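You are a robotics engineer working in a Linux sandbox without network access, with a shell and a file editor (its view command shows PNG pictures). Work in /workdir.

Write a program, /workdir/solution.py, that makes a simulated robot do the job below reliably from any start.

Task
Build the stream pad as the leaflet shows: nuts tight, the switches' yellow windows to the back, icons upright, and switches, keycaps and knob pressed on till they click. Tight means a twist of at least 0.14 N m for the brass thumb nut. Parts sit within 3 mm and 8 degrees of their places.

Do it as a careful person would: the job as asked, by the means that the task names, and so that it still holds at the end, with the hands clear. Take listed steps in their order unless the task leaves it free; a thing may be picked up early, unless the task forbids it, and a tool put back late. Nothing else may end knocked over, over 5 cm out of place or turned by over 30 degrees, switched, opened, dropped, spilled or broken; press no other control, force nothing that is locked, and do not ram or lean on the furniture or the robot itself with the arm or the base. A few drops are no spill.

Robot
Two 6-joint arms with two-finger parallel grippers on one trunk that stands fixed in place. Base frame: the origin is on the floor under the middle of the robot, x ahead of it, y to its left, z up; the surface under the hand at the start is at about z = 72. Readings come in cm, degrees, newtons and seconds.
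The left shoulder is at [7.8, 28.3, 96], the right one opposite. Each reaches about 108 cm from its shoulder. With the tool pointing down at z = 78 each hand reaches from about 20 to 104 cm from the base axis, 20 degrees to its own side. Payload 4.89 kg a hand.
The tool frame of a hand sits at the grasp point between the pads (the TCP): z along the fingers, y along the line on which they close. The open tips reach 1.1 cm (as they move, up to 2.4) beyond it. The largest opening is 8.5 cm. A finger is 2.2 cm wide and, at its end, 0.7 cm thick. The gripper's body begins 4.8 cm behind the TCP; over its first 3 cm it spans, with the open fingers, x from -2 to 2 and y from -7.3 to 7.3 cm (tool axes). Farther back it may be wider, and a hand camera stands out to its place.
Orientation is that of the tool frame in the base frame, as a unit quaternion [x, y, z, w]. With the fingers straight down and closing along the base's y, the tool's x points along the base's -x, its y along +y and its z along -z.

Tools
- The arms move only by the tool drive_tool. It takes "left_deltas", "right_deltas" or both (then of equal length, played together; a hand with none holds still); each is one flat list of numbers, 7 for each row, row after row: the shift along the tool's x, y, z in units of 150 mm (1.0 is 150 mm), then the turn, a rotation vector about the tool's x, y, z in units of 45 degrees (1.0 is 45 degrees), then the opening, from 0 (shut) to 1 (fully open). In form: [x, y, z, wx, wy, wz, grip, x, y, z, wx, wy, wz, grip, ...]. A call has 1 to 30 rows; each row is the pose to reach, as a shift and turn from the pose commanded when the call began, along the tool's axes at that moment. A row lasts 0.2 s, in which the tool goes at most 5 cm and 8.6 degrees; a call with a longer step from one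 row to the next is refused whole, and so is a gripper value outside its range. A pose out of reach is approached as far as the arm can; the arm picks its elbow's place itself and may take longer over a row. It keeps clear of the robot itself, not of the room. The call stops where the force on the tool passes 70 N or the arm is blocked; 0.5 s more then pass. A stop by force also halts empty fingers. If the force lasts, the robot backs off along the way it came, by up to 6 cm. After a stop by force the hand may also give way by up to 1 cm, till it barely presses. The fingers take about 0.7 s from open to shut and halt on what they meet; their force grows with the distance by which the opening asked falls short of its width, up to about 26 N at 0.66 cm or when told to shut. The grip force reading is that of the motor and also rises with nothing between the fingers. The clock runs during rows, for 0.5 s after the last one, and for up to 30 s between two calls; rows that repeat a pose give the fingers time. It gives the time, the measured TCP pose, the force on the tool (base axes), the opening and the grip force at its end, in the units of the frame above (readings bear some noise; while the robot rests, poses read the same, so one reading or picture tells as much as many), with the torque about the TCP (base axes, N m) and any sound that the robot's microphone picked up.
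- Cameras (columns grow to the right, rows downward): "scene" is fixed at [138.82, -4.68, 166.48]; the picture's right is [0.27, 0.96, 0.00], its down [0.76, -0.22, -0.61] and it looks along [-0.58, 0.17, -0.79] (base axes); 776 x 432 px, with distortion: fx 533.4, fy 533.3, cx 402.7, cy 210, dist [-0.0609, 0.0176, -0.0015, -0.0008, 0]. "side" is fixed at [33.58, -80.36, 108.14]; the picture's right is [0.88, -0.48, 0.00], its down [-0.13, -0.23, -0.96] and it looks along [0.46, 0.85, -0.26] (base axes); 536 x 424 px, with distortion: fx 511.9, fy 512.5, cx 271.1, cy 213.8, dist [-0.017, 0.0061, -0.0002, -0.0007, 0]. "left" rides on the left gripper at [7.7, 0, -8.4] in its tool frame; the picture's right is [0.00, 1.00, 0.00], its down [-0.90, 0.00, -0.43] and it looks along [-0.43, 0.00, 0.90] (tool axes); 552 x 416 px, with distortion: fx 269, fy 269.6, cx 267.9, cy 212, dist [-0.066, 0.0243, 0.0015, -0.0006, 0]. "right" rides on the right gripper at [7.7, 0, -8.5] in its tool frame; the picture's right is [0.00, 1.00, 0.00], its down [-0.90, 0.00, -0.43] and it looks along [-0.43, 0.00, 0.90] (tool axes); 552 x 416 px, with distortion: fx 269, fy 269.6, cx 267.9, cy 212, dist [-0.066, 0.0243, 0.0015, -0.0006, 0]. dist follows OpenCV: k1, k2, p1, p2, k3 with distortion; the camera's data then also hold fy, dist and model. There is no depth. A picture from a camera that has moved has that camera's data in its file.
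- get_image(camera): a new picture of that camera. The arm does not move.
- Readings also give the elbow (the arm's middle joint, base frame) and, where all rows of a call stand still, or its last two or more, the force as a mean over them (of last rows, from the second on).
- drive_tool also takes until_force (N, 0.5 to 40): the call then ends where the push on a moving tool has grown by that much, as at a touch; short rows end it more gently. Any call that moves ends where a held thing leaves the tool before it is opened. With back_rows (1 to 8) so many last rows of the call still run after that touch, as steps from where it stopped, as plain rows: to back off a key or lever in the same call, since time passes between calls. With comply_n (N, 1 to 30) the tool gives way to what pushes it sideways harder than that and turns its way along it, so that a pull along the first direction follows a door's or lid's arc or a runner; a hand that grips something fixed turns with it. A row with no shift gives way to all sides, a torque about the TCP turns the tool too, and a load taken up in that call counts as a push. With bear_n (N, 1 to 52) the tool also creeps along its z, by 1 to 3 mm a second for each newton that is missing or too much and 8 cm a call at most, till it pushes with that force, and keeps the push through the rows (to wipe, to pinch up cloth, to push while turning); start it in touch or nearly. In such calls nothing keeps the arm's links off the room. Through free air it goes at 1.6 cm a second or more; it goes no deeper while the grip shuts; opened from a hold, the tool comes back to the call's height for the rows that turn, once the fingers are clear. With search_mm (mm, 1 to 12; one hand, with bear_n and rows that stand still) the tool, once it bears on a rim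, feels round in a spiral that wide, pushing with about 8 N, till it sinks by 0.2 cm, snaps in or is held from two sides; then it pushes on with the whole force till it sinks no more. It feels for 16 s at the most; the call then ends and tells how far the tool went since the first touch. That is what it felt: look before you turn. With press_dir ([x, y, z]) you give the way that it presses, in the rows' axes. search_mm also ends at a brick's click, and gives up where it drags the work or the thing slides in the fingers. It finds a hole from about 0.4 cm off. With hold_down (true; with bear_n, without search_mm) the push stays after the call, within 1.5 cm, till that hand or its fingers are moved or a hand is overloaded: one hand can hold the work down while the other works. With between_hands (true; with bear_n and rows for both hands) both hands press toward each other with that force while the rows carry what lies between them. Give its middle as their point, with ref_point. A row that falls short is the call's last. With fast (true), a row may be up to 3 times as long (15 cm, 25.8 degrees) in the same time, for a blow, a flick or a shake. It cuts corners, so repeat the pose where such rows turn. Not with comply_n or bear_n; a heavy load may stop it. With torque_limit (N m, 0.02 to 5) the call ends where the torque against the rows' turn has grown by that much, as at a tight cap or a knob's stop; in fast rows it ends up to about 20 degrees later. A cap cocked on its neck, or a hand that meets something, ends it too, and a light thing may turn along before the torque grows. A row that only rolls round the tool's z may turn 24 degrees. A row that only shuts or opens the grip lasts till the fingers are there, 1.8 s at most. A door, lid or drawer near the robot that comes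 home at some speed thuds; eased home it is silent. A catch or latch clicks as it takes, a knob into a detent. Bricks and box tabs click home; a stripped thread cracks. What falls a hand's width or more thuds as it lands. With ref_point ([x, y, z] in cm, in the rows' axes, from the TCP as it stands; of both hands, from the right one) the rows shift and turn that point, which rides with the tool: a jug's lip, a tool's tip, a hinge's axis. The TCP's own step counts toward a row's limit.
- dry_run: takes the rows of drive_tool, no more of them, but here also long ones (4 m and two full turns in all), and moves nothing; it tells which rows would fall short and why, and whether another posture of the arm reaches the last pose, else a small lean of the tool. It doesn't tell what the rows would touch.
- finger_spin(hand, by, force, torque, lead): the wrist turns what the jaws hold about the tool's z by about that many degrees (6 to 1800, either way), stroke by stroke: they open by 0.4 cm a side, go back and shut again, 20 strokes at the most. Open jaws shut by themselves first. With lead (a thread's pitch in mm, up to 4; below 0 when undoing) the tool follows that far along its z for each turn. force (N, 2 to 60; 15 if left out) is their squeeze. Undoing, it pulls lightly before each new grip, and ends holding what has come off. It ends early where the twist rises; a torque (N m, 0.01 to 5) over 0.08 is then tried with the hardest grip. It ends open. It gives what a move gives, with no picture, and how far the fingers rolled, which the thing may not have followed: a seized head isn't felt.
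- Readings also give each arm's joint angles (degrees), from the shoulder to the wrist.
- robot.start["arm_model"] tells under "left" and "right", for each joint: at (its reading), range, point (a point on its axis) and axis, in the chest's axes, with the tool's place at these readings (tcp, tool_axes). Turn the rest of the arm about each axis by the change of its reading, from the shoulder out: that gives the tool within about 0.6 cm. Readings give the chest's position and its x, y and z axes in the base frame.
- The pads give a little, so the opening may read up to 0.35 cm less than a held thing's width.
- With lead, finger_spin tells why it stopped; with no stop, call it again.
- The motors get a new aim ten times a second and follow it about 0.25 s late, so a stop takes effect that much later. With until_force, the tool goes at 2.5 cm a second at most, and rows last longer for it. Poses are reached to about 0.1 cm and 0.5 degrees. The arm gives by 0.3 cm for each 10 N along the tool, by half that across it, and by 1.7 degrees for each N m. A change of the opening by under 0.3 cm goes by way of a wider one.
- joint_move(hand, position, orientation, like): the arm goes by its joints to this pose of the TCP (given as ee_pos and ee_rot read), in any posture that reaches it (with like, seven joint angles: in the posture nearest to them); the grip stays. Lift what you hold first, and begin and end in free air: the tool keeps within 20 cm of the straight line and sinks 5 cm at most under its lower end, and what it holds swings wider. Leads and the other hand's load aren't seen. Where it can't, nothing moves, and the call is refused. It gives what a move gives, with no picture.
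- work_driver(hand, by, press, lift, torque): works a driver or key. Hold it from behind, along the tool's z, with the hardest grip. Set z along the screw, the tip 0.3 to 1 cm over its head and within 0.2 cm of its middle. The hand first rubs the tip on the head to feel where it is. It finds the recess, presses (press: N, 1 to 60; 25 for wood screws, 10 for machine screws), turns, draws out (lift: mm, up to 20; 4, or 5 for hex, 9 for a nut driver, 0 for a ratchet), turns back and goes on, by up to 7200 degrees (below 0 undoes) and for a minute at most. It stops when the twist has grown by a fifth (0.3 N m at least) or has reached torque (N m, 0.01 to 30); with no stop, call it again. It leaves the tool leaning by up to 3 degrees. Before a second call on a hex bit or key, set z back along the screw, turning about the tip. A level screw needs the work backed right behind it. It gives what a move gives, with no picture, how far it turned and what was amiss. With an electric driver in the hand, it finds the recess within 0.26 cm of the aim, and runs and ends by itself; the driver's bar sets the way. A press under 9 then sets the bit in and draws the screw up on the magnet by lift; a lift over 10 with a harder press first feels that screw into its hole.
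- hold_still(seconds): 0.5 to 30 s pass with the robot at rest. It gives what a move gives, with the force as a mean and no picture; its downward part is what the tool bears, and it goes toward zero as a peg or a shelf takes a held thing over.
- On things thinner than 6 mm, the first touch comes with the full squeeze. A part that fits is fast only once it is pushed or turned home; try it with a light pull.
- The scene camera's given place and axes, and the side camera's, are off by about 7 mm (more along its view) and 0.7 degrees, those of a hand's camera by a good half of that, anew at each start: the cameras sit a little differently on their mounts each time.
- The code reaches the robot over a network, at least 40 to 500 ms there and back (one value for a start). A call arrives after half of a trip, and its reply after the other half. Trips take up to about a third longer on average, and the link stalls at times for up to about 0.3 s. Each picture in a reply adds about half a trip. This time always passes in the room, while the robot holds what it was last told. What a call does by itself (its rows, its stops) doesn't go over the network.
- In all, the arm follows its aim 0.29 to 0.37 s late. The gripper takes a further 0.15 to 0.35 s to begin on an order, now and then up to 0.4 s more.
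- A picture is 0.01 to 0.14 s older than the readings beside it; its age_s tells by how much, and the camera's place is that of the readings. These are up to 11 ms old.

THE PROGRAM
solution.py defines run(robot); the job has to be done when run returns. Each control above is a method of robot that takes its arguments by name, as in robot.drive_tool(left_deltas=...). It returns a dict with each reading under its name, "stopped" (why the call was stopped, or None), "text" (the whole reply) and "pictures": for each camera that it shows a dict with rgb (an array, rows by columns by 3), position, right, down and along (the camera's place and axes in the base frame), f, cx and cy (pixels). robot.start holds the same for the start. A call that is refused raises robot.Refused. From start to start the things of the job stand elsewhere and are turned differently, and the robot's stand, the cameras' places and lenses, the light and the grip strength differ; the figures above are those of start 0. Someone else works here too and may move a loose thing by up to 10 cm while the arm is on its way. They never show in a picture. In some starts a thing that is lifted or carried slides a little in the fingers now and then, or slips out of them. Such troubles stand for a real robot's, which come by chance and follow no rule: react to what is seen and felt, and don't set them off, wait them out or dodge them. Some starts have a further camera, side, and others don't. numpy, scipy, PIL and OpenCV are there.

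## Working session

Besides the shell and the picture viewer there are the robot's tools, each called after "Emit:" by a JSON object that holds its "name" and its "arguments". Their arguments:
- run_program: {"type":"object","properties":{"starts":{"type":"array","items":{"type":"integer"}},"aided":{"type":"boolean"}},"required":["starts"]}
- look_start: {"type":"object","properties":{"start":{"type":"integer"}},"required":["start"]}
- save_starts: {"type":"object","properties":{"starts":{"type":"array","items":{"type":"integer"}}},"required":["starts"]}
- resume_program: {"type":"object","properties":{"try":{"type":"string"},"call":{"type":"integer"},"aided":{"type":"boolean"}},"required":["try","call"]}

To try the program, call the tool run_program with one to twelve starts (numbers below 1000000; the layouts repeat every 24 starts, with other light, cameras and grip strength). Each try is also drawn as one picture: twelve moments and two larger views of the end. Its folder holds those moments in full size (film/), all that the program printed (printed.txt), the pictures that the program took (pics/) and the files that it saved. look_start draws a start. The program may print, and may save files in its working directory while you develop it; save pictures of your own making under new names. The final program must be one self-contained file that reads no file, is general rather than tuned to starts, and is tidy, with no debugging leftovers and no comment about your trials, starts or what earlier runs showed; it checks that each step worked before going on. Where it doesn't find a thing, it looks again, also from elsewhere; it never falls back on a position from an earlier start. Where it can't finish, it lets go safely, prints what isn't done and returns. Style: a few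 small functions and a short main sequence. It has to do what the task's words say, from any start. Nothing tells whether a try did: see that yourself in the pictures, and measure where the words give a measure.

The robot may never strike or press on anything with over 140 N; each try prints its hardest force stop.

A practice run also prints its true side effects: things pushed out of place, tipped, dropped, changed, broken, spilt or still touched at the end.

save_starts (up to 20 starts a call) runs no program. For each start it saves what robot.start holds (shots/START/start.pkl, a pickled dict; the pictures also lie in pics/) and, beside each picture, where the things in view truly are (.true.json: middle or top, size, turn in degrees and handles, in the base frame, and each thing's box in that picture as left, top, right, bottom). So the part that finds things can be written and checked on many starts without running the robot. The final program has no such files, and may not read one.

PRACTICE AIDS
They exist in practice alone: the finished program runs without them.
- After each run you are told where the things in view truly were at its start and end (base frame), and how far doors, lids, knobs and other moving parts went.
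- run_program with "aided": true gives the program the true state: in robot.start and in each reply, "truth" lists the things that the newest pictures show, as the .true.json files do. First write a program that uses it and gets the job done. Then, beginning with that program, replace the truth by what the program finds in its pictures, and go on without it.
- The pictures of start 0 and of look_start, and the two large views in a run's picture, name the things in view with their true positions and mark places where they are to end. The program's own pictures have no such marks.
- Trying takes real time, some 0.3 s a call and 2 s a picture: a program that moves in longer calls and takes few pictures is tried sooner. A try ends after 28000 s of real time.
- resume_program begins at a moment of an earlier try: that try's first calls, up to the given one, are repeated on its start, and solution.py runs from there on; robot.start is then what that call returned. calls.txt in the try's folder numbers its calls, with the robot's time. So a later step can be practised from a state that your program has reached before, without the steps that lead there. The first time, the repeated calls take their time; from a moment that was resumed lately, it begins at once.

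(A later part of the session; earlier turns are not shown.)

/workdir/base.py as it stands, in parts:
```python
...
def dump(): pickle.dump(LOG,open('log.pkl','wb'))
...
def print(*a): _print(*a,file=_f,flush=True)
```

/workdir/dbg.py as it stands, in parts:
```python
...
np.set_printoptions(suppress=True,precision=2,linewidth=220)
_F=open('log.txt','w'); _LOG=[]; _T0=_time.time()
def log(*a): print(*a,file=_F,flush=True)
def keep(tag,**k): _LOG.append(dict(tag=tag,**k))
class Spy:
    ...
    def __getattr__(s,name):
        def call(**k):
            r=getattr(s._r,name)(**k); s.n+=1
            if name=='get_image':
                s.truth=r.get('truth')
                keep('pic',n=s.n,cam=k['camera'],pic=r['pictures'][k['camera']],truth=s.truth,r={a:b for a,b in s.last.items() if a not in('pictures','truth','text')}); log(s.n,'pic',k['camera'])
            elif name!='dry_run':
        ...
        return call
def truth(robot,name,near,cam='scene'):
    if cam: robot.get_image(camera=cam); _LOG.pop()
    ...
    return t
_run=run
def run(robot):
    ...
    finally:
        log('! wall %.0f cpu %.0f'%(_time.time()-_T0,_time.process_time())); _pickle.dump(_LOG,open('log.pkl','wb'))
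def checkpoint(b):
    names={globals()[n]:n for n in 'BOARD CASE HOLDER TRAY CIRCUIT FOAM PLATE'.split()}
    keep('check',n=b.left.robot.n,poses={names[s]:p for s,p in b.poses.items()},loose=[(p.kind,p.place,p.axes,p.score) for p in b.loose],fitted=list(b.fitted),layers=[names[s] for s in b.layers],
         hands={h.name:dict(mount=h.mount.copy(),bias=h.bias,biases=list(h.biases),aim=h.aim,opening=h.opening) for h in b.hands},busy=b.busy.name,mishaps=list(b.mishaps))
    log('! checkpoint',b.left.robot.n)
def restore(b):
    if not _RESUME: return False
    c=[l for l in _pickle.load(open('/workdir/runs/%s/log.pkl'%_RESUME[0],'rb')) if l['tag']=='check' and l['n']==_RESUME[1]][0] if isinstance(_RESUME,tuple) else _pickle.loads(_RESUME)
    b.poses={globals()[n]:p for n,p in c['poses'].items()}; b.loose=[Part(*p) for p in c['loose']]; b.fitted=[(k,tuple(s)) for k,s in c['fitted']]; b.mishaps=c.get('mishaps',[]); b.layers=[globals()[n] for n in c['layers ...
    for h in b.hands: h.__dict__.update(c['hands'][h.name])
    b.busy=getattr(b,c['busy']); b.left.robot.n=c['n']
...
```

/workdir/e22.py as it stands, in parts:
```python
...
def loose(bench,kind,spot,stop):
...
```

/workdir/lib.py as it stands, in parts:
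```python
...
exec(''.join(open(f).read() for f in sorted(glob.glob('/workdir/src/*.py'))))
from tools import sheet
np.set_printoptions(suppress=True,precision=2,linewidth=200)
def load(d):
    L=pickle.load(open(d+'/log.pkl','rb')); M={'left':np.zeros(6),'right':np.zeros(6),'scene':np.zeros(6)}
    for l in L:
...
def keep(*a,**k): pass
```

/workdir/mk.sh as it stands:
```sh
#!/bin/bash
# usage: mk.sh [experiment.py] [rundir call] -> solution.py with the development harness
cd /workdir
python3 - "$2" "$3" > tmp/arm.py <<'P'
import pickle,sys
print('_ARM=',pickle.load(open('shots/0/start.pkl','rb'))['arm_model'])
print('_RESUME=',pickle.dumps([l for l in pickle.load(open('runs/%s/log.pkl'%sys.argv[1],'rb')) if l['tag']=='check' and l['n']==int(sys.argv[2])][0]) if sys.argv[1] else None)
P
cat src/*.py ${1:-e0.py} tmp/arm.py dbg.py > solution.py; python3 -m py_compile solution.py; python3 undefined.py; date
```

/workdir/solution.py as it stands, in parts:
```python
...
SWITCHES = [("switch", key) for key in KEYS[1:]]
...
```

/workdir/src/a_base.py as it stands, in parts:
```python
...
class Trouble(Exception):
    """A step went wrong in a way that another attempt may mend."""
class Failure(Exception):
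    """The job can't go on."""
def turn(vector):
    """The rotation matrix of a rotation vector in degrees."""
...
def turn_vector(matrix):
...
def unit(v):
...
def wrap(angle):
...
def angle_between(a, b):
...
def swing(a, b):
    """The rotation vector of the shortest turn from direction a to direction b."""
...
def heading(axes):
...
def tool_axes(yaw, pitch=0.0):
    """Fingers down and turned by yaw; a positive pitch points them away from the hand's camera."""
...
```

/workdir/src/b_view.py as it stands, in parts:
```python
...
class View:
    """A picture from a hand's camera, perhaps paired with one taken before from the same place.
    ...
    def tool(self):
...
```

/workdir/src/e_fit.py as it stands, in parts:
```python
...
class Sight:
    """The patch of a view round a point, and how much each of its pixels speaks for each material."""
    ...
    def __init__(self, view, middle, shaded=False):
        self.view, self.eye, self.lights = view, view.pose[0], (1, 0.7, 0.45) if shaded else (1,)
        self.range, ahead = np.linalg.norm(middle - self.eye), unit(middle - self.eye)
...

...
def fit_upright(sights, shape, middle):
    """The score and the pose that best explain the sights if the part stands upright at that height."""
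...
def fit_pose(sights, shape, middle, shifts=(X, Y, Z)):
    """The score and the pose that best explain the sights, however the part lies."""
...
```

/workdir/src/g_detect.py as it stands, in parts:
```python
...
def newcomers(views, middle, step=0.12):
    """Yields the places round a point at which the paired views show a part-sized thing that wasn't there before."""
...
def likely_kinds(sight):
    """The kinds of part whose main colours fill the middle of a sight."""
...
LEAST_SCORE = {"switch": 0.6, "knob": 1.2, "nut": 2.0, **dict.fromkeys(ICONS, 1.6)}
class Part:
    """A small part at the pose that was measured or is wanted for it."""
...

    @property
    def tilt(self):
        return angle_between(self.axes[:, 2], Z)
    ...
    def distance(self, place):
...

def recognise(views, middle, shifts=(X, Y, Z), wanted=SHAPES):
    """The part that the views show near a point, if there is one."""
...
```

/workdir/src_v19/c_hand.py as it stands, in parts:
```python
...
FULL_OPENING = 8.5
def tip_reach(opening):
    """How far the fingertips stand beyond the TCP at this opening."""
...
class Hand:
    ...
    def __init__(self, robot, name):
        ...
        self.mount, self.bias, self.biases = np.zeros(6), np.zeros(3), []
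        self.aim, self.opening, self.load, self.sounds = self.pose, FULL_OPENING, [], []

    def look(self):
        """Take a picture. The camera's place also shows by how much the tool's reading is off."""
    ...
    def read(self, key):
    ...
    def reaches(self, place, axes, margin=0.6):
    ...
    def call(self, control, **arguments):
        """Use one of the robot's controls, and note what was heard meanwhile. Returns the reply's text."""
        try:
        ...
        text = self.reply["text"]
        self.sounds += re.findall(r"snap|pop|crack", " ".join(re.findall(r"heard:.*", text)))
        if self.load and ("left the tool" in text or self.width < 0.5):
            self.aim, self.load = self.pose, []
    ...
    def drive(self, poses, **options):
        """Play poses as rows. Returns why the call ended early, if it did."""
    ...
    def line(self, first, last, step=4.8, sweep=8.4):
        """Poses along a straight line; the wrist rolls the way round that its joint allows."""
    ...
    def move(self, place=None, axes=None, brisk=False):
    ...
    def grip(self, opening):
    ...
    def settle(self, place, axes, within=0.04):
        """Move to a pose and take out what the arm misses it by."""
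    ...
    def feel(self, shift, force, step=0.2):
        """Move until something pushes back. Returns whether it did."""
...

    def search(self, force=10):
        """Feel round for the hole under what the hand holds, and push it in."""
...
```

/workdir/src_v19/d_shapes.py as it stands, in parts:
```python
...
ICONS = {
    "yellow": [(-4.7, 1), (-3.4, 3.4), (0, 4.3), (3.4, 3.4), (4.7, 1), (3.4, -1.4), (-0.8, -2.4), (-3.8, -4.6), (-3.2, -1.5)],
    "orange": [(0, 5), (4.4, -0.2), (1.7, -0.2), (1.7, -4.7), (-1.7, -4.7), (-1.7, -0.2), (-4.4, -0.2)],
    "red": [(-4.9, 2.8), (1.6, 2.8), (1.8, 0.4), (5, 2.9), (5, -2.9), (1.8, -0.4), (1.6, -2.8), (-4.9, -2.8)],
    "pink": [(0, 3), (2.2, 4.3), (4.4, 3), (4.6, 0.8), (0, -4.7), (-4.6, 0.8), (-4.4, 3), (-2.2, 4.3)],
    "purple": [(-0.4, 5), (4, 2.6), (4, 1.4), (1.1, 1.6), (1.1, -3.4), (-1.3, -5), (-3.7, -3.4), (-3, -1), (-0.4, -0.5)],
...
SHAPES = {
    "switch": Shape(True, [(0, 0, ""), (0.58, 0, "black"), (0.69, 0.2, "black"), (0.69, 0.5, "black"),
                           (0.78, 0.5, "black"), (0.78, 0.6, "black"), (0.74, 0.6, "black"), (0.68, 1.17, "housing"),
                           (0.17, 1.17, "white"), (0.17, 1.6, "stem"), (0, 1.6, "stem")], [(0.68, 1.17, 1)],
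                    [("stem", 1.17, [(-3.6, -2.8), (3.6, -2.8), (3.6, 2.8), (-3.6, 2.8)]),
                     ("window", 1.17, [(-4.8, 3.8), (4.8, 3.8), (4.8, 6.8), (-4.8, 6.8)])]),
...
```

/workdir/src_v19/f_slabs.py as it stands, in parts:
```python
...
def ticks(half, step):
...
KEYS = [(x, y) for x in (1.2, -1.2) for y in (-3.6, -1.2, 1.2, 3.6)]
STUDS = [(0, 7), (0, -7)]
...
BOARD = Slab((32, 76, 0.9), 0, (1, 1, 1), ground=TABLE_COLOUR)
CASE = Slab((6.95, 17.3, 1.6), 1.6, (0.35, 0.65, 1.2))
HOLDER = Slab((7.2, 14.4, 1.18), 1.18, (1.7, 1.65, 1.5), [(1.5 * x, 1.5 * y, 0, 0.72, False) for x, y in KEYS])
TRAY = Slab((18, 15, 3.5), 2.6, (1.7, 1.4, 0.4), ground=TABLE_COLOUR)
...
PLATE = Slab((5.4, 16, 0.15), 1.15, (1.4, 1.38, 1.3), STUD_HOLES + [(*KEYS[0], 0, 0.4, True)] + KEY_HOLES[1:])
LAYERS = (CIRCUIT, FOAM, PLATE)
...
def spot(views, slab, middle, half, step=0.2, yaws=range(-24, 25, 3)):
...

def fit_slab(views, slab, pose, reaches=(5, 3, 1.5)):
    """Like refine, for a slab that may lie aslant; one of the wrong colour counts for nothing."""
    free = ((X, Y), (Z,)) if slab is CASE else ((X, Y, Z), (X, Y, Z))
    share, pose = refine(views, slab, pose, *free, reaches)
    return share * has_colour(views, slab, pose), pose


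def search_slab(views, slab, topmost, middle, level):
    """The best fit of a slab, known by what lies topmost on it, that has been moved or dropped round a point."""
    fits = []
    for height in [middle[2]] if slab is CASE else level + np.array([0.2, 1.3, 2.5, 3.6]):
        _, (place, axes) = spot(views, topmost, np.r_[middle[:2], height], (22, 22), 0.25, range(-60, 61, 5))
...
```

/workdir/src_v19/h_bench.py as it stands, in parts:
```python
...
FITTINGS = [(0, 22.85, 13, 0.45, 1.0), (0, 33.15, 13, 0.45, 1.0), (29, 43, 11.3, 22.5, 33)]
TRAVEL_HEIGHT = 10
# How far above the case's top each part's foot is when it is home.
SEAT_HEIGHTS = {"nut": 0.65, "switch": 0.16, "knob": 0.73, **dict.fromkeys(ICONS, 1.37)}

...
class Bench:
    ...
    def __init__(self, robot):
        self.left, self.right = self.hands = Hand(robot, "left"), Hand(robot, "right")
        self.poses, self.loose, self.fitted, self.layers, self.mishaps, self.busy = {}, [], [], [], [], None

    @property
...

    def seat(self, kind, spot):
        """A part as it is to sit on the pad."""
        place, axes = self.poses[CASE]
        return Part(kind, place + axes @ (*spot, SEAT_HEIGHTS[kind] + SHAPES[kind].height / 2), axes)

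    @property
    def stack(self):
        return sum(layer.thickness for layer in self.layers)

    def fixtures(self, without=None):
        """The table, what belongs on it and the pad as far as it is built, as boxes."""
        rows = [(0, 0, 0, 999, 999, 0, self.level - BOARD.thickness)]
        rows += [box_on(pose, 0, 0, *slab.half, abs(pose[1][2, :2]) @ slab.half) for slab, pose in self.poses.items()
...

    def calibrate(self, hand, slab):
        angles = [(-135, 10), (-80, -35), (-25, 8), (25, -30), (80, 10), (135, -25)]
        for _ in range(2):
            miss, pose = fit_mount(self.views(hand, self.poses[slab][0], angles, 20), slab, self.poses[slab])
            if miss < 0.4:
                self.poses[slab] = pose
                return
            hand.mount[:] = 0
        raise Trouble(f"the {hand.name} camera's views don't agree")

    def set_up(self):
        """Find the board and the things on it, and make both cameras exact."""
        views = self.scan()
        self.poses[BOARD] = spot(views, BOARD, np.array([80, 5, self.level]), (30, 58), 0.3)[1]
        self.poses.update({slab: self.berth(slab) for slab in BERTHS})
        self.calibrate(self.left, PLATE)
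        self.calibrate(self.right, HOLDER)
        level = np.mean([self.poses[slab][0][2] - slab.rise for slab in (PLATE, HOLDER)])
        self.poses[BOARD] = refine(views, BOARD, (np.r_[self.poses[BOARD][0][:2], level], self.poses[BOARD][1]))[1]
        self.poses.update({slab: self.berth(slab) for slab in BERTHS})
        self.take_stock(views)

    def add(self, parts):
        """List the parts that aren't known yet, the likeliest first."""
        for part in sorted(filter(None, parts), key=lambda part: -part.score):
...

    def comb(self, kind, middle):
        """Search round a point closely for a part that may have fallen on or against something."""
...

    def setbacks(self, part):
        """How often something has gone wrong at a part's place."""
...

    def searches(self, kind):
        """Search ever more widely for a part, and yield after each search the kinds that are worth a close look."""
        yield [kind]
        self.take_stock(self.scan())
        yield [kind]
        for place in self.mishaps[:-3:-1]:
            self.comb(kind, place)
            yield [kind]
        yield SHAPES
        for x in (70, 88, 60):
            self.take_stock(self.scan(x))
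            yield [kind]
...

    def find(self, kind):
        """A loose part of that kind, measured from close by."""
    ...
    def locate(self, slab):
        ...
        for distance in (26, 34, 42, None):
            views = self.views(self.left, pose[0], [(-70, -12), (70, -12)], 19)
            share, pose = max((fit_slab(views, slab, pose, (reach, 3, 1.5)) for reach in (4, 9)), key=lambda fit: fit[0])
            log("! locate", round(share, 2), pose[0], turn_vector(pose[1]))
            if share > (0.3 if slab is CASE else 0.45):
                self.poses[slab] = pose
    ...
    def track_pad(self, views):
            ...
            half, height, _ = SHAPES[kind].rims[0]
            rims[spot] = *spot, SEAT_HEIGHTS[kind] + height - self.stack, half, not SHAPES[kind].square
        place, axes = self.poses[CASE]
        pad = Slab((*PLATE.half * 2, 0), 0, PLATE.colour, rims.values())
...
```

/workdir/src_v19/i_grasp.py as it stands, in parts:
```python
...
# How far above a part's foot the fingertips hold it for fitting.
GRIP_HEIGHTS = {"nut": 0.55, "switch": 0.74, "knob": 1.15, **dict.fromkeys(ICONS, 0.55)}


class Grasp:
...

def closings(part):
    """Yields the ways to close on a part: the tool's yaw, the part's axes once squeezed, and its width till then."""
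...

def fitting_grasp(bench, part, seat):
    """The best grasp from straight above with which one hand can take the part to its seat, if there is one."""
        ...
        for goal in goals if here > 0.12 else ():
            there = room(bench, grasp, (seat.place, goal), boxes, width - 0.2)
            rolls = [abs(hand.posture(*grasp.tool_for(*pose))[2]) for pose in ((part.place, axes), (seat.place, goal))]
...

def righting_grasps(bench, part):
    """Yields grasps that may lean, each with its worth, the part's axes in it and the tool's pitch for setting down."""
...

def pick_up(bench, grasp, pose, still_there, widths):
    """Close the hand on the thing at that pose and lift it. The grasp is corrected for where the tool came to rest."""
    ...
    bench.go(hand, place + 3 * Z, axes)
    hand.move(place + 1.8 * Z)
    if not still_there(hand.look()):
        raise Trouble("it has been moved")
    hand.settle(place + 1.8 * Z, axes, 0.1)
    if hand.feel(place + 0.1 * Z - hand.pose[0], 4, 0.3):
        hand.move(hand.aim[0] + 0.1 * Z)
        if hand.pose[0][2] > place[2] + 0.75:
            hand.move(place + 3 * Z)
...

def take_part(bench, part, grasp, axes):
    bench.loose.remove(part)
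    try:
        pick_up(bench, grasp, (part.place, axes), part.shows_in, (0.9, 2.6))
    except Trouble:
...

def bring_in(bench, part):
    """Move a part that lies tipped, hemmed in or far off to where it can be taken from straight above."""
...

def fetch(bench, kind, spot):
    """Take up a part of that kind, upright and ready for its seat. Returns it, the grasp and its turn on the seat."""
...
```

```bash
cd /workdir && python3 - <<'E'
def sub(f,a,b):
    s=open(f).read(); assert s.count(a)==1,(f,a,s.count(a)); open(f,'w').write(s.replace(a,b))
def between(f,a,b,new):
    s=open(f).read(); i=s.index(a); j=s.index(b,i) if b else len(s); open(f,'w').write(s[:i]+new+s[j:])

# ---- hand
f='src/c_hand.py'
sub(f,'self.aim, self.opening, self.load, self.sounds = self.pose, FULL_OPENING, [], []','self.aim, self.opening, self.load, self.clicks = self.pose, FULL_OPENING, [], 0')
sub(f,'''"""Use one of the robot's controls, and note what was heard meanwhile. Returns the reply's text."""''','''"""Use one of the robot's controls and count the parts heard to snap in or pop out. Returns the reply's text."""''')
sub(f,'''        self.sounds += re.findall(r"snap|pop|crack", " ".join(re.findall(r"heard:.*", text)))
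''','''        heard = " ".join(re.findall(r"heard:.*", text))
        self.clicks += heard.count("snap") - heard.count("pop")
''')
between(f,'    def search(self',None,'''    def sink(self, height, force):
        """Go straight down to a height, unless something pushes back first."""
        for _ in range(3):
            way = height - self.pose[0][2]
            if way > -0.05 or self.feel(way * Z, force, 0.1):
                break

    def tap(self, depth, force):
        """Press down on what is under the fingertips and back off at once."""
        place, axes = self.aim
        down = self.line(self.aim, (place - depth * Z, axes), 0.15)
        self.drive(down + [(place - depth / 2 * Z, axes), (place, axes)], until_force=force, back_rows=2)

    def search(self, force=10):
        """Feel round for the hole under what the hand holds, and push it in."""
        self.drive([self.aim] * 3, bear_n=force, search_mm=3)

    def let_go(self, gap, rise):
        self.load = []
        self.grip(self.width + gap)
        self.move(self.aim[0] + rise * Z)
''')

# ---- fit
f='src/e_fit.py'
sub(f,'self.view, self.eye, self.lights = view, view.pose[0], (1, 0.7, 0.45) if shaded else (1,)','self.view, self.eye, self.lights = view, view.pose[0], (1, 0.7, 0.45) if shaded or view.before else (1,)')

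# ---- slabs
f='src/f_slabs.py'
between(f,'def fit_slab','def search_slab','''def fit_slab(views, slab, pose, reaches=(5, 3, 1.5)):
    """Like refine. A layer may also turn out to lie higher or aslant; a slab of the wrong colour counts for nothing."""
    share, pose = refine(views, slab, pose, reaches=reaches)
    if slab is not CASE:
        free = refine(views, slab, pose, (X, Y, Z), (X, Y, Z), reaches)
        log("!   level %.2f free %.2f" % (share, free[0]), free[1][0] - pose[0], turn_vector(free[1][1]))
        share, pose = free if free[0] > 1.1 * share + 0.08 else (share, pose)
    return share * has_colour(views, slab, pose), pose


''')

# ---- detect
f='src/g_detect.py'
between(f,'def recognise',None,'''def recognise(views, middle, shifts=(X, Y, Z), strictness=1):
    """The part that the views show near a point, if there is one."""
    sights = [Sight(view, middle) for view in views]
    kinds = sorted({kind for sight in sights for kind in likely_kinds(sight)})
    fits = [(kind, *fit_pose(sights, SHAPES[kind], middle, shifts)) for kind in kinds]
    parts = [Part(kind, place, axes, score) for kind, score, place, axes in fits if score > strictness * LEAST_SCORE[kind]]
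    return max(parts, key=lambda part: part.score, default=None)
''')

# ---- bench
f='src/h_bench.py'
sub(f,'TRAVEL_HEIGHT = 10\n','TRAVEL_HEIGHT = 10\nSURVEY_ANGLES = [(-70, -12), (0, 5), (70, -12)]\n')
sub(f,'''        self.poses, self.loose, self.fitted, self.layers, self.mishaps, self.busy = {}, [], [], [], [], None
''','''        self.poses = {}  # of the slabs that aren't on the pad
        self.layers = []  # the slabs on the pad
        self.loose = []  # the small parts that lie about
        self.fitted = {}  # the small parts on the pad, as (kind, spot): by how much each stands proud
        self.records = {}  # of the pad and the holder: views of it in good order, and its pose then
        self.mishaps = []  # the places where something went wrong
        self.busy = None  # the hand that isn't parked
''')
between(f,'    def seat(self','    @property\n    def stack','''    def seat(self, kind, spot):
        """A part as it sits or is to sit on the pad."""
        place, axes = self.poses[CASE]
        height = SEAT_HEIGHTS[kind] + self.fitted.get((kind, spot), 0) + SHAPES[kind].height / 2
        return Part(kind, place + axes @ (*spot, height), axes)

    @property
    def unlatched(self):
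        """How many of the parts on the pad have yet to click, or have popped out since."""
        return sum(kind != "nut" for kind, _ in self.fitted) - self.left.clicks - self.right.clicks

''')
between(f,'    def calibrate(self','    def add(self','''    def calibrate(self, hand, slab):
        """Make a hand's camera exact by looking at a slab from all sides. Returns where that puts the board."""
        angles = [(-135, 10), (-80, -35), (-25, 8), (25, -30), (80, 10), (135, -25)]
        for _ in range(2):
            miss, pose = fit_mount(self.views(hand, self.poses[slab][0], angles, 20), slab, self.poses[slab])
            if miss < 0.4:
                self.poses[slab] = pose
                return pose[0] - self.poses[BOARD][1] @ (*BERTHS[slab], slab.rise)
            hand.mount[:] = 0
        raise Trouble(f"the {hand.name} camera's views don't agree")

    def set_up(self):
        """Find the board and the things on it."""
        views = self.scan()
        self.poses[BOARD] = spot(views, BOARD, np.array([80, 5, self.level]), (30, 58), 0.3)[1]
        self.poses.update({slab: self.berth(slab) for slab in BERTHS})
        middle = np.mean([self.calibrate(self.left, PLATE), self.calibrate(self.right, HOLDER)], axis=0)
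        self.poses[BOARD] = refine(views, BOARD, (middle, self.poses[BOARD][1]), reaches=(4, 2.5, 1.5))[1]
        log("! board", middle, self.poses[BOARD][0], heading(self.poses[BOARD][1]))
        self.poses.update({slab: self.berth(slab) for slab in (CASE, TRAY, *LAYERS)})
        self.records[HOLDER] = self.survey(HOLDER), self.poses[HOLDER]
        self.take_stock(views)

''')
between(f,'    def comb(self','    def setbacks','')
between(f,'    def searches(self','    def find(self','''    def searches(self, kind):
        """Search ever more widely for a part, and yield after each search the kinds that are worth a close look."""
        yield [kind]
        self.take_stock(self.scan())
        yield [kind]
        yield SHAPES
        for x in (70, 88, 60):
            self.take_stock(self.scan(x))
            yield [kind]

''')
sub(f,'views = self.views(self.left, pose[0], [(-70, -12), (70, -12)], 19)','views = self.views(self.left, pose[0], SURVEY_ANGLES, 19)')
sub(f,'if share > (0.3 if slab is CASE else 0.45):','if share > (0.25 if slab is CASE else 0.33):')
sub(f,'''            rims[spot] = *spot, SEAT_HEIGHTS[kind] + height - self.stack, half, not SHAPES[kind].square
''','''            height += SEAT_HEIGHTS[kind] + self.fitted[kind, spot] - self.stack
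            rims[spot] = *spot, height, half, not SHAPES[kind].square
''')
open(f,'a').write('''
    def survey(self, slab):
        """Views of the pad or the holder, each paired with the one on record from the same place."""
        if slab is CASE:
            views = self.locate(CASE)
            self.track_pad(views)
        else:
            views = self.views(self.right, self.poses[slab][0], SURVEY_ANGLES, 19)
        earlier, was = self.records.get(slab, ([], None))
        for view in views if earlier else ():
            carried = [old.carried(was, self.poses[slab]) for old in earlier]
            view.before = min(carried, key=lambda old: np.linalg.norm(old.pose[0] - view.pose[0]))
        return views

    def stray(self, slab):
        """A part that has come to lie on or against the pad or the holder, if there is one."""
        views, (middle, axes) = self.survey(slab), self.poses[slab]
        for place in newcomers(views, middle):
            part = recognise(views, place, strictness=0) or Part("switch", place, axes)
            log("! newcomer", part.kind, part.place, "tilt %.0f score %.1f" % (part.tilt, part.score))
            if (abs((part.place - middle) @ axes)[:2] < slab.half + 2.2).all():
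                self.loose = [other for other in self.loose if other.distance(part.place) > 1.2] + [part]
                return part
        return None
''')

# ---- grasp
f='src/i_grasp.py'
sub(f,'**dict.fromkeys(ICONS, 0.55)}\n','''**dict.fromkeys(ICONS, 0.62)}
# How far above its seat a part that misses it meets the pad, and how far above it is let go.
APPROACHES = {"nut": (1.4, 0.2), "switch": (0.5, 0.2), "knob": (1.1, 0.7), **dict.fromkeys(ICONS, (0.4, 0.22))}
''')
between(f,'def closings','def fitting_grasp','''def closings(part, rough=False):
    """Yields the ways to close on a part: the tool's yaw, the part's axes once squeezed, and its width till then.

    Rough ones take no heed of its faces, and leave it to the part to turn between the fingers.
    """
    if rough:
        normals = turn(np.outer(np.arange(0, 360, 22.5), Z)) @ X
    elif part.shape.square:
        normals = np.r_[part.axes.T[:2], -part.axes.T[:2]]
    else:
        level = unit(np.cross(Z, part.axes[:, 2]) + 0.01 * X)
        normals = turn(np.outer(np.arange(0, 360, 30 if part.tilt < 15 else 180), Z)) @ level
    for normal in normals:
        across = unit(normal * (1, 1, 0))
        if angle_between(normal, across) < 46:
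            width = 2 * abs(part.shape.points @ part.axes.T @ across).max()
            yield np.degrees(np.arctan2(-across[0], across[1])), turn(swing(normal, across)) @ part.axes, width


''')
sub(f,'there = room(bench, grasp, (seat.place, goal), boxes, width - 0.2)','there = room(bench, grasp, (seat.place + APPROACHES[part.kind][1] * Z, goal), boxes, width)')
between(f,'def righting_grasps','def pick_up','''def righting_grasps(bench, part, rough):
    """Yields grasps that may lean, each with its worth, the part's axes in it and the tool's pitch for setting down."""
    boxes, pitches = bench.boxes(part), (-30, 0, 30) if rough else range(-56, 33, 8)
    boxes = boxes[np.hypot(*(boxes[:, :2] - part.place[:2]).T) < 25 + np.hypot(*boxes[:, 3:5].T)]
    for hand, (yaw, axes, width), pitch in itertools.product(bench.hands, closings(part, rough), pitches):
        tool, (ahead, _, up) = tool_axes(yaw, pitch), turn(-yaw * Z) @ axes[:, 2]
        lean = np.degrees(np.arctan2(ahead, up))
        end_pitch = 0 if rough else np.clip(pitch + lean, -58, 34)
        left = 180 if rough else abs(pitch + lean - end_pitch)
        if not bench.within_reach(hand, part.place - 2.4 * tool[:, 2], tool):
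            continue
        for aside, cover, gap in itertools.product((0, -0.35, 0.35, -0.7, 0.7), (0.35, 0.1, -0.15), (1.0, 0.4)):
            grasp = Grasp(hand, (aside, 0, tip_reach(1.7) - cover), tool.T @ axes, width + gap)
            here = min(room(bench, grasp, (part.place, axes), boxes, opening) for opening in (width, width + gap))
            end_tool = tool_axes(0, end_pitch)
            foot = (part.shape.points @ grasp.axes.T + grasp.offset) @ end_tool[2]
            drop = max(foot.min() - (gripper_spheres(width)[:, :3] @ end_tool[2]).min(), 0)
            worth = 8 * min(here, 0.2) + 0.4 * gap + 1.5 * cover - 0.7 * abs(aside) - 4 * drop - width
            if here > -0.3:
                yield worth - left / 12 - (abs(pitch) + abs(end_pitch)) / 150, grasp, axes, end_pitch


''')
between(f,'def bring_in','def fetch','''def bring_in(bench, part, rough=False):
    """Move a part that lies tipped, hemmed in or far off to where it can be taken from straight above."""
    options = list(righting_grasps(bench, part, rough)) or list(righting_grasps(bench, part, not rough))
    if not options:
        bench.loose.remove(part)
        raise Trouble(f"no way to grip the {part.kind}")
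    _, grasp, axes, pitch = max(options, key=lambda option: option[0])
    log("! bring in", grasp.hand.name, grasp.offset, round(grasp.opening, 2), "tool y z", grasp.tool_for(part.place, axes)[1].T[1:].ravel(), "end", pitch, "room %.2f" % room(bench, grasp, (part.place, axes), bench.boxes(part), grasp.opening))
    take_part(bench, part, grasp, axes)
    set_down(bench, part, grasp, pitch)


''')
E
cat > src/j_steps.py <<'E'


# ---------------------------------------------------------------- the steps of the leaflet

def stacked(bench, slab):
    """The pose of the next layer on the pad."""
    place, axes = bench.poses[CASE]
    return place + (bench.stack + slab.thickness) * Z, axes


def layer_grasp(bench, slab):
    """A grasp across a layer, as near its middle as there is room, with the fingertips a little below it."""
    pose, boxes, options = bench.poses[slab], bench.boxes(slab), []
    for aside, below, opening in itertools.product((0, 2, -2, 4, -4, 5.5, -5.5), (0.3, 0.15, 0), (7, 6.1)):
        grasp = Grasp(bench.left, (aside, 0, tip_reach(5.4) - slab.thickness - below), tool_axes(90).T, opening)
        gap = room(bench, grasp, pose, boxes, opening)
        options.append((5 * min(gap, 0.3) + 2 * below + 0.2 * opening - 0.15 * abs(aside), grasp))
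    return max(options, key=lambda option: option[0])[1]


def lower_layer(bench, slab, grasp):
    """Lower the held layer over the studs. Returns whether it went."""
    hand = grasp.hand
    for _ in range(3):
        place, axes = grasp.tool_for(*stacked(bench, slab))
        bench.go(hand, place + 3.5 * Z, axes)
        view = hand.look()
        (place, axes), tool = grasp.held_at(*view.tool), view.tool[1]
        fits = [refine([view], slab, (place + shift * tool[:, 0], axes), tool.T, tool.T[1:], (8, 3, 1.5)) for shift in (0, -0.6, 0.6)]
        share, held = max(fits, key=lambda fit: fit[0])
        log("! in hand", round(share, 2), tool.T @ (held[0] - place), turn_vector(held[1] @ axes.T))
        if share < 0.3:
            return False
        grasp.offset, grasp.axes = tool.T @ (held[0] - view.tool[0]), tool.T @ held[1]
        place, axes = grasp.tool_for(*stacked(bench, slab))
        hand.settle(place + 2.3 * Z, axes)
        hand.feel(-2.5 * Z, 5)
        log("! height", hand.pose[0] - place)
        if hand.pose[0][2] > place[2] + 0.8:
            hand.search()
            log("! height", hand.pose[0] - place)
        if hand.pose[0][2] < place[2] + 0.8:
            return True
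    return False


def lay(bench, slab):
    """Put a layer on the pad and see that it lies flat there."""
    bench.locate(CASE)
    bench.locate(slab)
    pose, grasp = bench.poses[slab], layer_grasp(bench, slab)
    hand, went = grasp.hand, False
    pick_up(bench, grasp, pose, lambda view: refine([view], slab, pose, reaches=(2,))[0] > 0.15, (4.6, 5.8))
    del bench.poses[slab]
    hand.load = [(x + grasp.offset[0], y, grasp.offset[2], 0.4) for x in range(-8, 9, 2) for y in (-2.5, 0, 2.5)]
    try:
        went = lower_layer(bench, slab, grasp)
        if not went:
            place, axes = grasp.tool_for(*bench.berth(slab))
            bench.go(hand, place + 1.5 * Z, axes)
            hand.feel(-2 * Z, 3)
    finally:
        (place, axes), height = grasp.held_at(*hand.pose), (stacked(bench, slab) if went else bench.berth(slab))[0][2]
        bench.poses[slab] = np.r_[place[:2], height], turn(heading(axes) * Z)
    hand.let_go(1.4, 4)
    bench.locate(slab)
    (place, axes), home = bench.poses[slab], stacked(bench, slab)[0]
    if np.linalg.norm((place - home)[:2]) > 1.5 or abs(place[2] - home[2]) > 0.25 or angle_between(axes[:, 2], Z) > 2.5:
        raise Trouble("the layer doesn't lie flat on the pad")
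    del bench.poses[slab]
    bench.poses[CASE] = np.r_[place[:2], bench.poses[CASE][0][2]], turn(heading(axes) * Z)
    bench.layers.append(slab)


def has_slid(grasp, part, view):
    """Whether the held part shows anywhere else between the fingers than where it was gripped."""
    (place, axes), shifts = grasp.held_at(*view.tool), ticks(1.2, 0.05)
    places = place + np.outer(shifts, view.tool[1][:, 0])
    scores = Sight(view, place, shaded=True).score(part.shape, places, np.tile(axes, (len(shifts), 1, 1)))
    log("! hold %.2f %.2f %.2f" % (shifts[scores.argmax()], scores.max(), scores[abs(shifts) < 0.17].max()))
    keep("hold", kind=part.kind, expected=(place, axes))
    return scores.max() > scores[abs(shifts) < 0.17].max() + 0.15


def lower_onto(bench, part, grasp, spot, spin):
    """Lower the held part into the mouth of its seat. It isn't pushed home, since the fingers could tug it out again."""
    hand, (rim, depth), unlatched = grasp.hand, APPROACHES[part.kind], bench.unlatched
    is_top = part.kind not in ("nut", "switch")

    def seated_tool():
        seat = bench.seat(part.kind, spot)
        return grasp.tool_for(seat.place, seat.axes @ spin)

    def is_in():
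        log("! height", hand.pose[0] - place, bench.unlatched - unlatched)
        if is_top and bench.unlatched > unlatched:
            raise Trouble("a switch popped out")
        return hand.pose[0][2] < place[2] + (rim + depth) / 2

    place, axes = seated_tool()
    bench.go(hand, place + (rim + 1.6) * Z, axes)
    view = hand.look()
    if has_slid(grasp, part, view):
        raise Trouble("it slid in the fingers")
    bench.track_pad([view])
    place, axes = seated_tool()
    for aside in 0.14 * np.array([0 * X, X, -X, Y, -Y] if is_top else [0 * X]):
        hand.settle(place + aside + (rim + 0.25) * Z, axes)
        hand.sink(place[2] + depth, 5 if part.kind == "switch" else 2.5)
        if is_in():
            return
        if is_top:
            hand.move(hand.aim[0] + 0.3 * Z)
    if not is_top:
        hand.search()
    if not is_in():
        raise Trouble(f"the {part.kind} won't go in")


def tighten(bench, hand, spot):
    """Spin the nut down its stud till the twist asked for is reached."""
    hand.load = []
    hand.grip(hand.width + 1)
    hand.settle(np.r_[hand.pose[0][:2], bench.seat("nut", spot).place[2] + tip_reach(2.2) + 0.3], hand.aim[1])
    for _ in range(5):
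        text = hand.call("finger_spin", hand=hand.name, by=1200, lead=0.8, torque=0.2)
        hand.aim = hand.pose
        if "rose to the torque" in text:
            return
    raise Trouble("the nut doesn't get tight")


def press(bench, kind, spot, force):
    """Press on a part with the shut fingertips."""
    hand, seat = bench.left, bench.seat(kind, spot)
    place = seat.place + (seat.shape.height / 2 + tip_reach(0)) * Z
    turns = [tool_axes(heading(seat.axes) + yaw) for yaw in (0, 90, 180, 270)]
    axes = min((axes for axes in turns if hand.reaches(place, axes)), key=lambda axes: -np.trace(axes.T @ hand.aim[1]))
    hand.opening = 0
    bench.go(hand, place + 2 * Z, axes)
    hand.settle(place + 0.7 * Z, axes, 0.08)
    hand.tap(1.3 + 0.035 * force + bench.fitted[kind, spot], force)
    log("! pressed", kind, spot, force, hand.pose[0] - place, "unlatched", bench.unlatched)


def click_home(bench):
    """Press the loose parts on the pad, and if need be the bare switches again, till all have been heard to click."""
    for force in (8, 15, 24):
        topmost = {spot: kind for kind, spot in bench.fitted}
        jobs = [(kind, spot) for spot, kind in topmost.items() if kind == "switch" or bench.fitted[kind, spot]]
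        for job in sorted(jobs, key=lambda job: -bench.fitted[job]):
            unlatched = bench.unlatched
            if unlatched > 0:
                press(bench, *job, force)
            if bench.unlatched < unlatched or unlatched <= 0:
                bench.fitted[job] = 0
    if bench.unlatched > 0:
        raise Trouble("a part on the pad doesn't click")


def sits_right(views, seat):
    """Whether the views show a part on its seat, and the right way round."""
    score, place, axes = fit_upright([Sight(view, seat.place) for view in views], seat.shape, seat.place)
    askew = abs(wrap(heading(axes) - heading(seat.axes))) * seat.shape.square
    log("! sits", seat.kind, "%.2f" % score, place - seat.place, "%.0f" % askew)
    keep("sits", kind=seat.kind, seat=(seat.place, seat.axes))
    return score > 0.5 * LEAST_SCORE[seat.kind] and seat.distance(place) < 0.4 and askew < 25


def fit(bench, kind, spot):
    """Fetch a part and fit it at a spot of the pad. Switches are left loose till the fingers are done between them."""
    if kind != "switch":
        click_home(bench)
    part, grasp, spin = fetch(bench, kind, spot)
    hand, unlatched = grasp.hand, bench.unlatched
    try:
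        lower_onto(bench, part, grasp, spot, spin)
    except Trouble as trouble:
        log("! trouble while holding:", trouble)
        if hand.load:
            hand.move(hand.aim[0] + 1.5 * Z)
            set_down(bench, part, grasp)
        raise
    if kind == "nut":
        tighten(bench, hand, spot)
    hand.let_go(0.4, 3)
    bench.fitted[kind, spot] = {"nut": 0, "knob": 0.45}.get(kind, 0.15)
    try:
        views = bench.survey(CASE)
        if not sits_right(views, bench.seat(kind, spot)) and kind != "nut":
            raise Trouble(f"the {kind} doesn't sit right")
        if kind not in ("nut", "switch"):
            if bench.unlatched > unlatched + 1:
                raise Trouble("a switch popped out")
            click_home(bench)
    except Trouble:
        if kind != "nut":
            del bench.fitted[kind, spot]
            raise
    bench.records[CASE] = views, bench.poses[CASE]
E
cat > src/k_main.py <<'E'


# ---------------------------------------------------------------- the job

# Within the front row, the order leaves the fingers a free pair of sides on all keycaps but one.
KEYCAPS = [("yellow", KEYS[1]), ("orange", KEYS[2]), ("red", KEYS[3]),
           ("purple", KEYS[5]), ("green", KEYS[7]), ("blue", KEYS[6]), ("pink", KEYS[4])]
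PARTS = [("nut", stud) for stud in STUDS] + [("switch", key) for _, key in KEYCAPS] + KEYCAPS + [("knob", KEYS[0])]


def put_down(hand):
    """Lower what a hand may still hold till it rests on something, and let it go."""
    if hand.load:
        hand.feel(-12 * Z, 3, 0.45)
        hand.let_go(1.5, 3)


def recover(bench):
    """After a trouble, clear the pad and the holder of stray parts and look at everything anew."""
    put_down(bench.busy)
    if CASE in bench.records:
        for slab in (CASE, HOLDER):
            for _ in range(3):
                part = bench.stray(slab)
                if not part:
                    break
                bring_in(bench, part, rough=True)
        bench.take_stock(bench.scan())


def persist(bench, step, *arguments):
    """Do a step, and try again if it goes wrong."""
    for attempt in range(8):
        try:
            if attempt:
                recover(bench)
            return step(bench, *arguments)
        except Trouble as trouble:
            log("! TROUBLE", trouble, bench.busy.pose[0])
            bench.mishaps.append(bench.busy.pose[0])
            reason = trouble
    raise Failure(reason)


def record_pad(bench):
    bench.records[CASE] = bench.survey(CASE), bench.poses[CASE]


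def build(bench):
    for slab in LAYERS[len(bench.layers):]:
        checkpoint(bench)
        persist(bench, lay, slab)
    if CASE not in bench.records:
        persist(bench, record_pad)
    for job in PARTS[len(bench.fitted):]:
        log("! =====", *job)
        checkpoint(bench)
        persist(bench, fit, *job)
    for hand in bench.hands:
        bench.park(hand)


def run(robot):
    bench = Bench(robot)
    restore(bench) or persist(bench, Bench.set_up)
    keep('state',mounts={h.name:h.mount.copy() for h in bench.hands})
    build(bench)
E
```

```text
(no output)
```

```bash
cd /workdir && cat > ed.py <<'E'
def sub(f,a,b):
    s=open(f).read(); assert s.count(a)==1,(f,a,s.count(a)); open(f,'w').write(s.replace(a,b))
def between(f,a,b,new):
    s=open(f).read(); i=s.index(a); j=s.index(b,i) if b else len(s); open(f,'w').write(s[:i]+new+s[j:])
E
python3 - <<'E'
from ed import *
f='src/j_steps.py'
between(f,'def tighten','def press','''def bring_to_seat(bench, kind, spot):
    """Fetch a part and lower it onto the pad. Returns the hand, which still holds it."""
    part, grasp, spin = fetch(bench, kind, spot)
    try:
        lower_onto(bench, part, grasp, spot, spin)
    except Trouble as trouble:
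        log("! trouble while holding:", trouble)
        if grasp.hand.load:
            set_down(bench, part, grasp)
        raise
    return grasp.hand


def screw_on(bench, spot):
    """Put a nut on a stud and spin it down till the twist asked for is reached."""
    hand = bring_to_seat(bench, "nut", spot)
    hand.let_go(1, 0)
    hand.settle(np.r_[hand.pose[0][:2], bench.seat("nut", spot).place[2] + tip_reach(2.2) + 0.3], hand.aim[1])
    for _ in range(5):
        text = hand.call("finger_spin", hand=hand.name, by=1200, lead=0.8, torque=0.2)
        hand.aim = hand.pose
        if "rose to the torque" in text:
            hand.let_go(0.5, 3)
            bench.fitted["nut", spot] = 0
            del bench.records[CASE]
            return
    hand.let_go(0.5, 3)
    raise Trouble("the nut doesn't get tight")


''')
between(f,'def fit(bench',None,'''def plug_in(bench, kind, spot):
    """Put a part on its seat and see that it sits right. A keycap or the knob is also pressed home."""
    is_top = kind != "switch"
    if is_top:
        click_home(bench)
    bring_to_seat(bench, kind, spot).let_go(0.4, 3)
    bench.fitted[kind, spot] = 0.45 if kind == "knob" else 0.15
    try:
        views = bench.survey(CASE)
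        if not sits_right(views, bench.seat(kind, spot)):
            raise Trouble(f"the {kind} doesn't sit right")
        if is_top and bench.unlatched > 1:
            raise Trouble("a switch popped out")
        if is_top:
            click_home(bench)
    except Trouble:
        del bench.fitted[kind, spot]
        raise
    bench.records[CASE] = views, bench.poses[CASE]
''')
sub(f,'hand, (rim, depth), unlatched = grasp.hand, APPROACHES[part.kind], bench.unlatched\n    is_top = part.kind not in ("nut", "switch")','hand, (rim, depth), is_top = grasp.hand, APPROACHES[part.kind], part.kind not in ("nut", "switch")')
sub(f,'bench.unlatched - unlatched)','bench.unlatched)')
sub(f,'if is_top and bench.unlatched > unlatched:','if is_top and bench.unlatched > 0:')
f='src/k_main.py'
between(f,'PARTS = ','\n\ndef put_down','SWITCHES = [("switch", key) for _, key in KEYCAPS]\n')
between(f,'    if CASE not in bench.records:','    for hand in bench.hands','''    if CASE not in bench.records:
        persist(bench, record_pad)
    for stud in STUDS[len(bench.fitted):]:
        log("! ===== nut")
        checkpoint(bench)
        persist(bench, screw_on, stud)
        persist(bench, record_pad)
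    for job in [*SWITCHES, *KEYCAPS, ("knob", KEYS[0])]:
        if job not in bench.fitted:
            log("! =====", *job)
            checkpoint(bench)
            persist(bench, plug_in, *job)
''')
f='src/i_grasp.py'
sub(f,'''    hand.move(place + 1.8 * Z)
    if not still_there(hand.look()):
        raise Trouble("it has been moved")
    hand.settle(place + 1.8 * Z, axes, 0.1)
''','''    hand.settle(place + 1.8 * Z, axes, 0.1)
    if still_there and not still_there(hand.look()):
        raise Trouble("it has been moved")
''')
sub(f,'''def take_part(bench, part, grasp, axes):''','''def take_part(bench, part, grasp, axes, rough=False):''')
sub(f,'(part.place, axes), part.shows_in, (0.9, 2.6))','(part.place, axes), None if rough else part.shows_in, (0.7, 2.7))')
sub(f,'''    _, grasp, axes, pitch = max(options, key=lambda option: option[0])
''','''    whims = np.random.default_rng(len(bench.mishaps)).normal(0, 0.3 * bench.setbacks(part), len(options))
    _, grasp, axes, pitch = options[np.argmax(whims + [option[0] for option in options])]
''')
sub(f,'''    take_part(bench, part, grasp, axes)
    set_down''','''    take_part(bench, part, grasp, axes, rough)
    set_down''')
sub(f,'''        for aside, cover, gap in itertools.product((0, -0.35, 0.35, -0.7, 0.7), (0.35, 0.1, -0.15), (1.0, 0.4)):''','''        for aside, cover, gap in itertools.product((0, -0.35, 0.35, -0.7, 0.7), (0.35, 0.1, -0.15), (1.0, 0.4, 1.6)[:2 + rough]):''')
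f='src/c_hand.py'
sub(f,'''        self.move(self.aim[0] + rise * Z)''','''        if rise:
            self.move(self.aim[0] + rise * Z)''')

f='dbg.py'
sub(f,"_F=open('log.txt','w'); _LOG=[]; _T0=_time.time()","_F=open('log.txt','w'); _P=open('log.pkl','wb'); _T0=_time.time(); _CAP=globals().get('_CAP',4500)")
sub(f,"def keep(tag,**k): _LOG.append(dict(tag=tag,**k))","""def keep(tag,**k): _pickle.dump(dict(tag=tag,**k),_P); _P.flush()
def _pack(v): return dict(v.__dict__,rgb=cv2.imencode('.jpg',v.rgb,[cv2.IMWRITE_JPEG_QUALITY,97,cv2.IMWRITE_JPEG_SAMPLING_FACTOR,cv2.IMWRITE_JPEG_SAMPLING_FACTOR_444])[1],before=None)
def _unpack(d):
    v=View.__new__(View); v.__dict__.update(d,rgb=cv2.imdecode(d['rgb'],1)); return v""")
sub(f,"            r=getattr(s._r,name)(**k); s.n+=1\n","            if _time.time()-_T0>_CAP: raise TimeoutError('wall cap')\n            r=getattr(s._r,name)(**k); s.n+=1\n")
sub(f,"log(s.n,'pic',k['camera'])","log(s.n,'pic',k['camera'],*[l for l in r['text'].split('\\n') if 'heard' in l])")
between(f,'def truth(','_run=run','''def truths(robot,cam='scene'):
    robot.get_image(camera=cam); t=robot.truth; return (t['things'] if isinstance(t,dict) else t) or []
''')
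sub(f,"; _pickle.dump(_LOG,open('log.pkl','wb'))","")
sub(f,"fitted=list(b.fitted),","fitted=dict(b.fitted),records={names[s]:([_pack(v) for v in V],p) for s,(V,p) in b.records.items()},")
sub(f,"opening=h.opening)","opening=h.opening,clicks=h.clicks)")
between(f,"    c=[l for l in _pickle.load","    for h in b.hands: h.__dict__","""    c=_pickle.loads(_RESUME)
    b.poses={globals()[n]:p for n,p in c['poses'].items()}; b.loose=[Part(*p) for p in c['loose']]; b.mishaps=c.get('mishaps',[]); b.layers=[globals()[n] for n in c['layers']]
    b.fitted=c['fitted'] if isinstance(c['fitted'],dict) else {(k,tuple(s)):0 for k,s in c['fitted']}
    b.records={globals()[n]:([_unpack(v) for v in V],p) for n,(V,p) in c.get('records',{}).items()}
""")
sub('mk.sh',"print('_RESUME=',pickle.dumps([l for l in pickle.load(open('runs/%s/log.pkl'%sys.argv[1],'rb')) if","from tools import records\nprint('_RESUME=',pickle.dumps([l for l in records('runs/'+sys.argv[1]) if")
open('tools.py','a').write('''
def records(d):
    import pickle
    with open(d+'/log.pkl','rb') as f:
        while True:
            try: x=pickle.load(f)
            except (EOFError,pickle.UnpicklingError): return
            if isinstance(x,list): yield from x
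            else: yield x
''')
sub('lib.py',"L=pickle.load(open(d+'/log.pkl','rb'));","L=list(records(d));")
sub('lib.py',"from tools import sheet","from tools import sheet,records")
E
cat e0.py; cat > inject.py <<'E'
# deliberate drops, to practise recovery
_rng=None; _DROP=globals().get('_DROP',(.12,.1))
def _chance(bench,p):
    global _rng
    if _rng is None: _rng=np.random.default_rng(int(abs(bench.poses[BOARD][0][:2].sum())*1e4))
    return _rng.random()<p
def zs(bench,tag):
    c=bench.poses[CASE][0]
    log('! Z',tag,'unlatched',bench.unlatched,[(x['name'][:3],*np.round(np.array(x['centre'][:2])-c[:2],1).tolist(),x['centre'][2],x['tilt'],round(x['yaw'])) for x in truths(bench.left.robot) if abs(x['centre'][0]-c[0])<7 and abs(x['centre'][1]-c[1])<12 and (tag=='end' or (x['centre'][2] not in (75.4,74.8,75.1,75.8,75.5,76.3) or x['tilt']>2) or x['centre'][2]==75.4 and 'switch' in x['name'])])
_lower_onto,_lower_layer,_persist,_build=lower_onto,lower_layer,persist,build
def lower_onto(bench,part,grasp,spot,spin):
    if _chance(bench,_DROP[0]):
        hand=grasp.hand; seat=bench.seat(part.kind,spot); place,axes=grasp.tool_for(seat.place,seat.axes@spin)
        to=bench.poses[CASE][0]+[_rng.uniform(-5.5,5.5),_rng.uniform(-10.5,10.5),0]
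        bench.go(hand,np.r_[to[:2],bench.level+8],axes@turn(_rng.uniform(-20,20)*Z)); hand.load=[]; hand.grip(3)
        log('! DROPPED',part.kind,to-bench.poses[CASE][0]); bench.park(hand); zs(bench,'dropped')
        raise Trouble('deliberate drop')
    _lower_onto(bench,part,grasp,spot,spin)
def lower_layer(bench,slab,grasp):
    if _chance(bench,_DROP[1]):
        hand=grasp.hand; place,axes=grasp.tool_for(*stacked(bench,slab)); u=_rng.uniform(0,1); to=hand.aim[0]*u+place*(1-u)
        bench.go(hand,np.r_[to[:2],bench.level+8],axes); hand.load=[]; hand.grip(7); log('! DROPPED layer %.2f'%u)
        log('! T',[(x['name'][:9],x['centre'],x['tilt'],x['yaw']) for x in truths(bench.left.robot) if 'pla' in x['name'] or 'pad' in x['name']])
        raise Trouble('deliberate drop')
    return _lower_layer(bench,slab,grasp)
def build(bench):
    try: _build(bench)
    finally:
        global _CAP
        _CAP=1e9; zs(bench,'end')
E
cat > e23.py <<'E'
_DROP=(.35,0); _CAP=1500
E
cat inject.py >> e23.py; cat >> e23.py <<'E'
_b2=build
def build(bench):
    bench.left.clicks=4; bench.mishaps=[]; bench.poses[CASE]
    bench.records[HOLDER]=bench.survey(HOLDER),bench.poses[HOLDER]
    bench.locate(CASE); zs(bench,'begin')
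    part=Part('switch',np.array([78.71,-8.42,73.67]),turn(swing(Z,np.array([.13,.64,.76])))); bench.loose.append(part)
    bring_in(bench,part,True)
    _b2(bench)
E
./mk.sh e23.py 019_start2 481
```

```text
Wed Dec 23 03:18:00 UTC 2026
```

Emit:
{"name": "resume_program", "arguments": {"try": "019_start2", "call": 481, "aided": true}}

```text
start 2: the program ran to its end; ended at 1726 s after 463 calls; force stops 0; side effects: none; picture: runs/022_start2/film.png
truly, at the start (base frame, cm): pad circuit board middle [71.7, 29.5, 74.8], turned -90.0 degrees; plate foam middle [80.7, 29.5, 74.1], turned -90.0 degrees; switch plate middle [89.7, 29.5, 74.0], turned -90.0 degrees; brass thumb nut middle [86.5, -3.7, 73.6], turned -36.0 degrees; brass thumb nut middle [81.1, 15.0, 73.6], turned 19.0 degrees; hot swap switch middle [69.9, -13.8, 73.7], turned -178.0 degrees; hot swap switch middle [93.4, -29.4, 73.7], turned 95.0 degrees; hot swap switch middle [70.9, -28.7, 73.7], turned 58.0 degrees; hot swap switch middle [91.9, -18.3, 73.7], turned -104.0 degrees; hot swap switch middle [91.2, 4.3, 73.7], turned 11.0 degrees; hot swap switch middle [78.8, -31.8, 73.7], turned -107.0 degrees; hot swap switch middle [85.1, -40.1, 72.8], turned -114.0 degrees; red icon keycap middle [76.2, -9.7, 73.4], turned 6.0 degrees; orange icon keycap middle [81.5, -15.1, 73.4], turned -54.0 degrees; yellow icon keycap middle [74.0, -16.9, 73.4], turned -115.0 degrees; green icon keycap middle [78.5, -22.5, 73.4], turned 93.0 degrees
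truly, at the end (base frame, cm): pad circuit board middle [76.1, 1.4, 75.4], turned -93.0 degrees; plate foam middle [76.0, 1.4, 74.8], turned -93.0 degrees; switch plate middle [76.0, 1.4, 75.1], turned -93.0 degrees; brass thumb nut middle [76.4, 8.4, 75.8], turned -63.0 degrees; brass thumb nut middle [75.7, -5.6, 75.8], turned -39.0 degrees; hot swap switch middle [77.4, 4.9, 75.5], turned -93.0 degrees; hot swap switch middle [74.9, 2.6, 75.5], turned -92.0 degrees; hot swap switch middle [77.2, 0.1, 75.5], turned -94.0 degrees; hot swap switch middle [74.6, -2.2, 75.5], turned -93.0 degrees; hot swap switch middle [74.8, 0.2, 75.5], turned -93.0 degrees; hot swap switch middle [77.3, 2.5, 75.5], turned -94.0 degrees; hot swap switch middle [75.0, 5.0, 75.5], turned -93.0 degrees; red icon keycap middle [72.3, -14.3, 73.4], turned 39.0 degrees; orange icon keycap middle [81.5, -15.1, 73.4], turned -54.0 degrees; yellow icon keycap middle [84.8, 3.9, 73.4], turned -23.0 degrees; green icon keycap middle [78.5, -22.5, 73.4], turned 93.0 degrees
<run_path>.Failure: the grip missed
```

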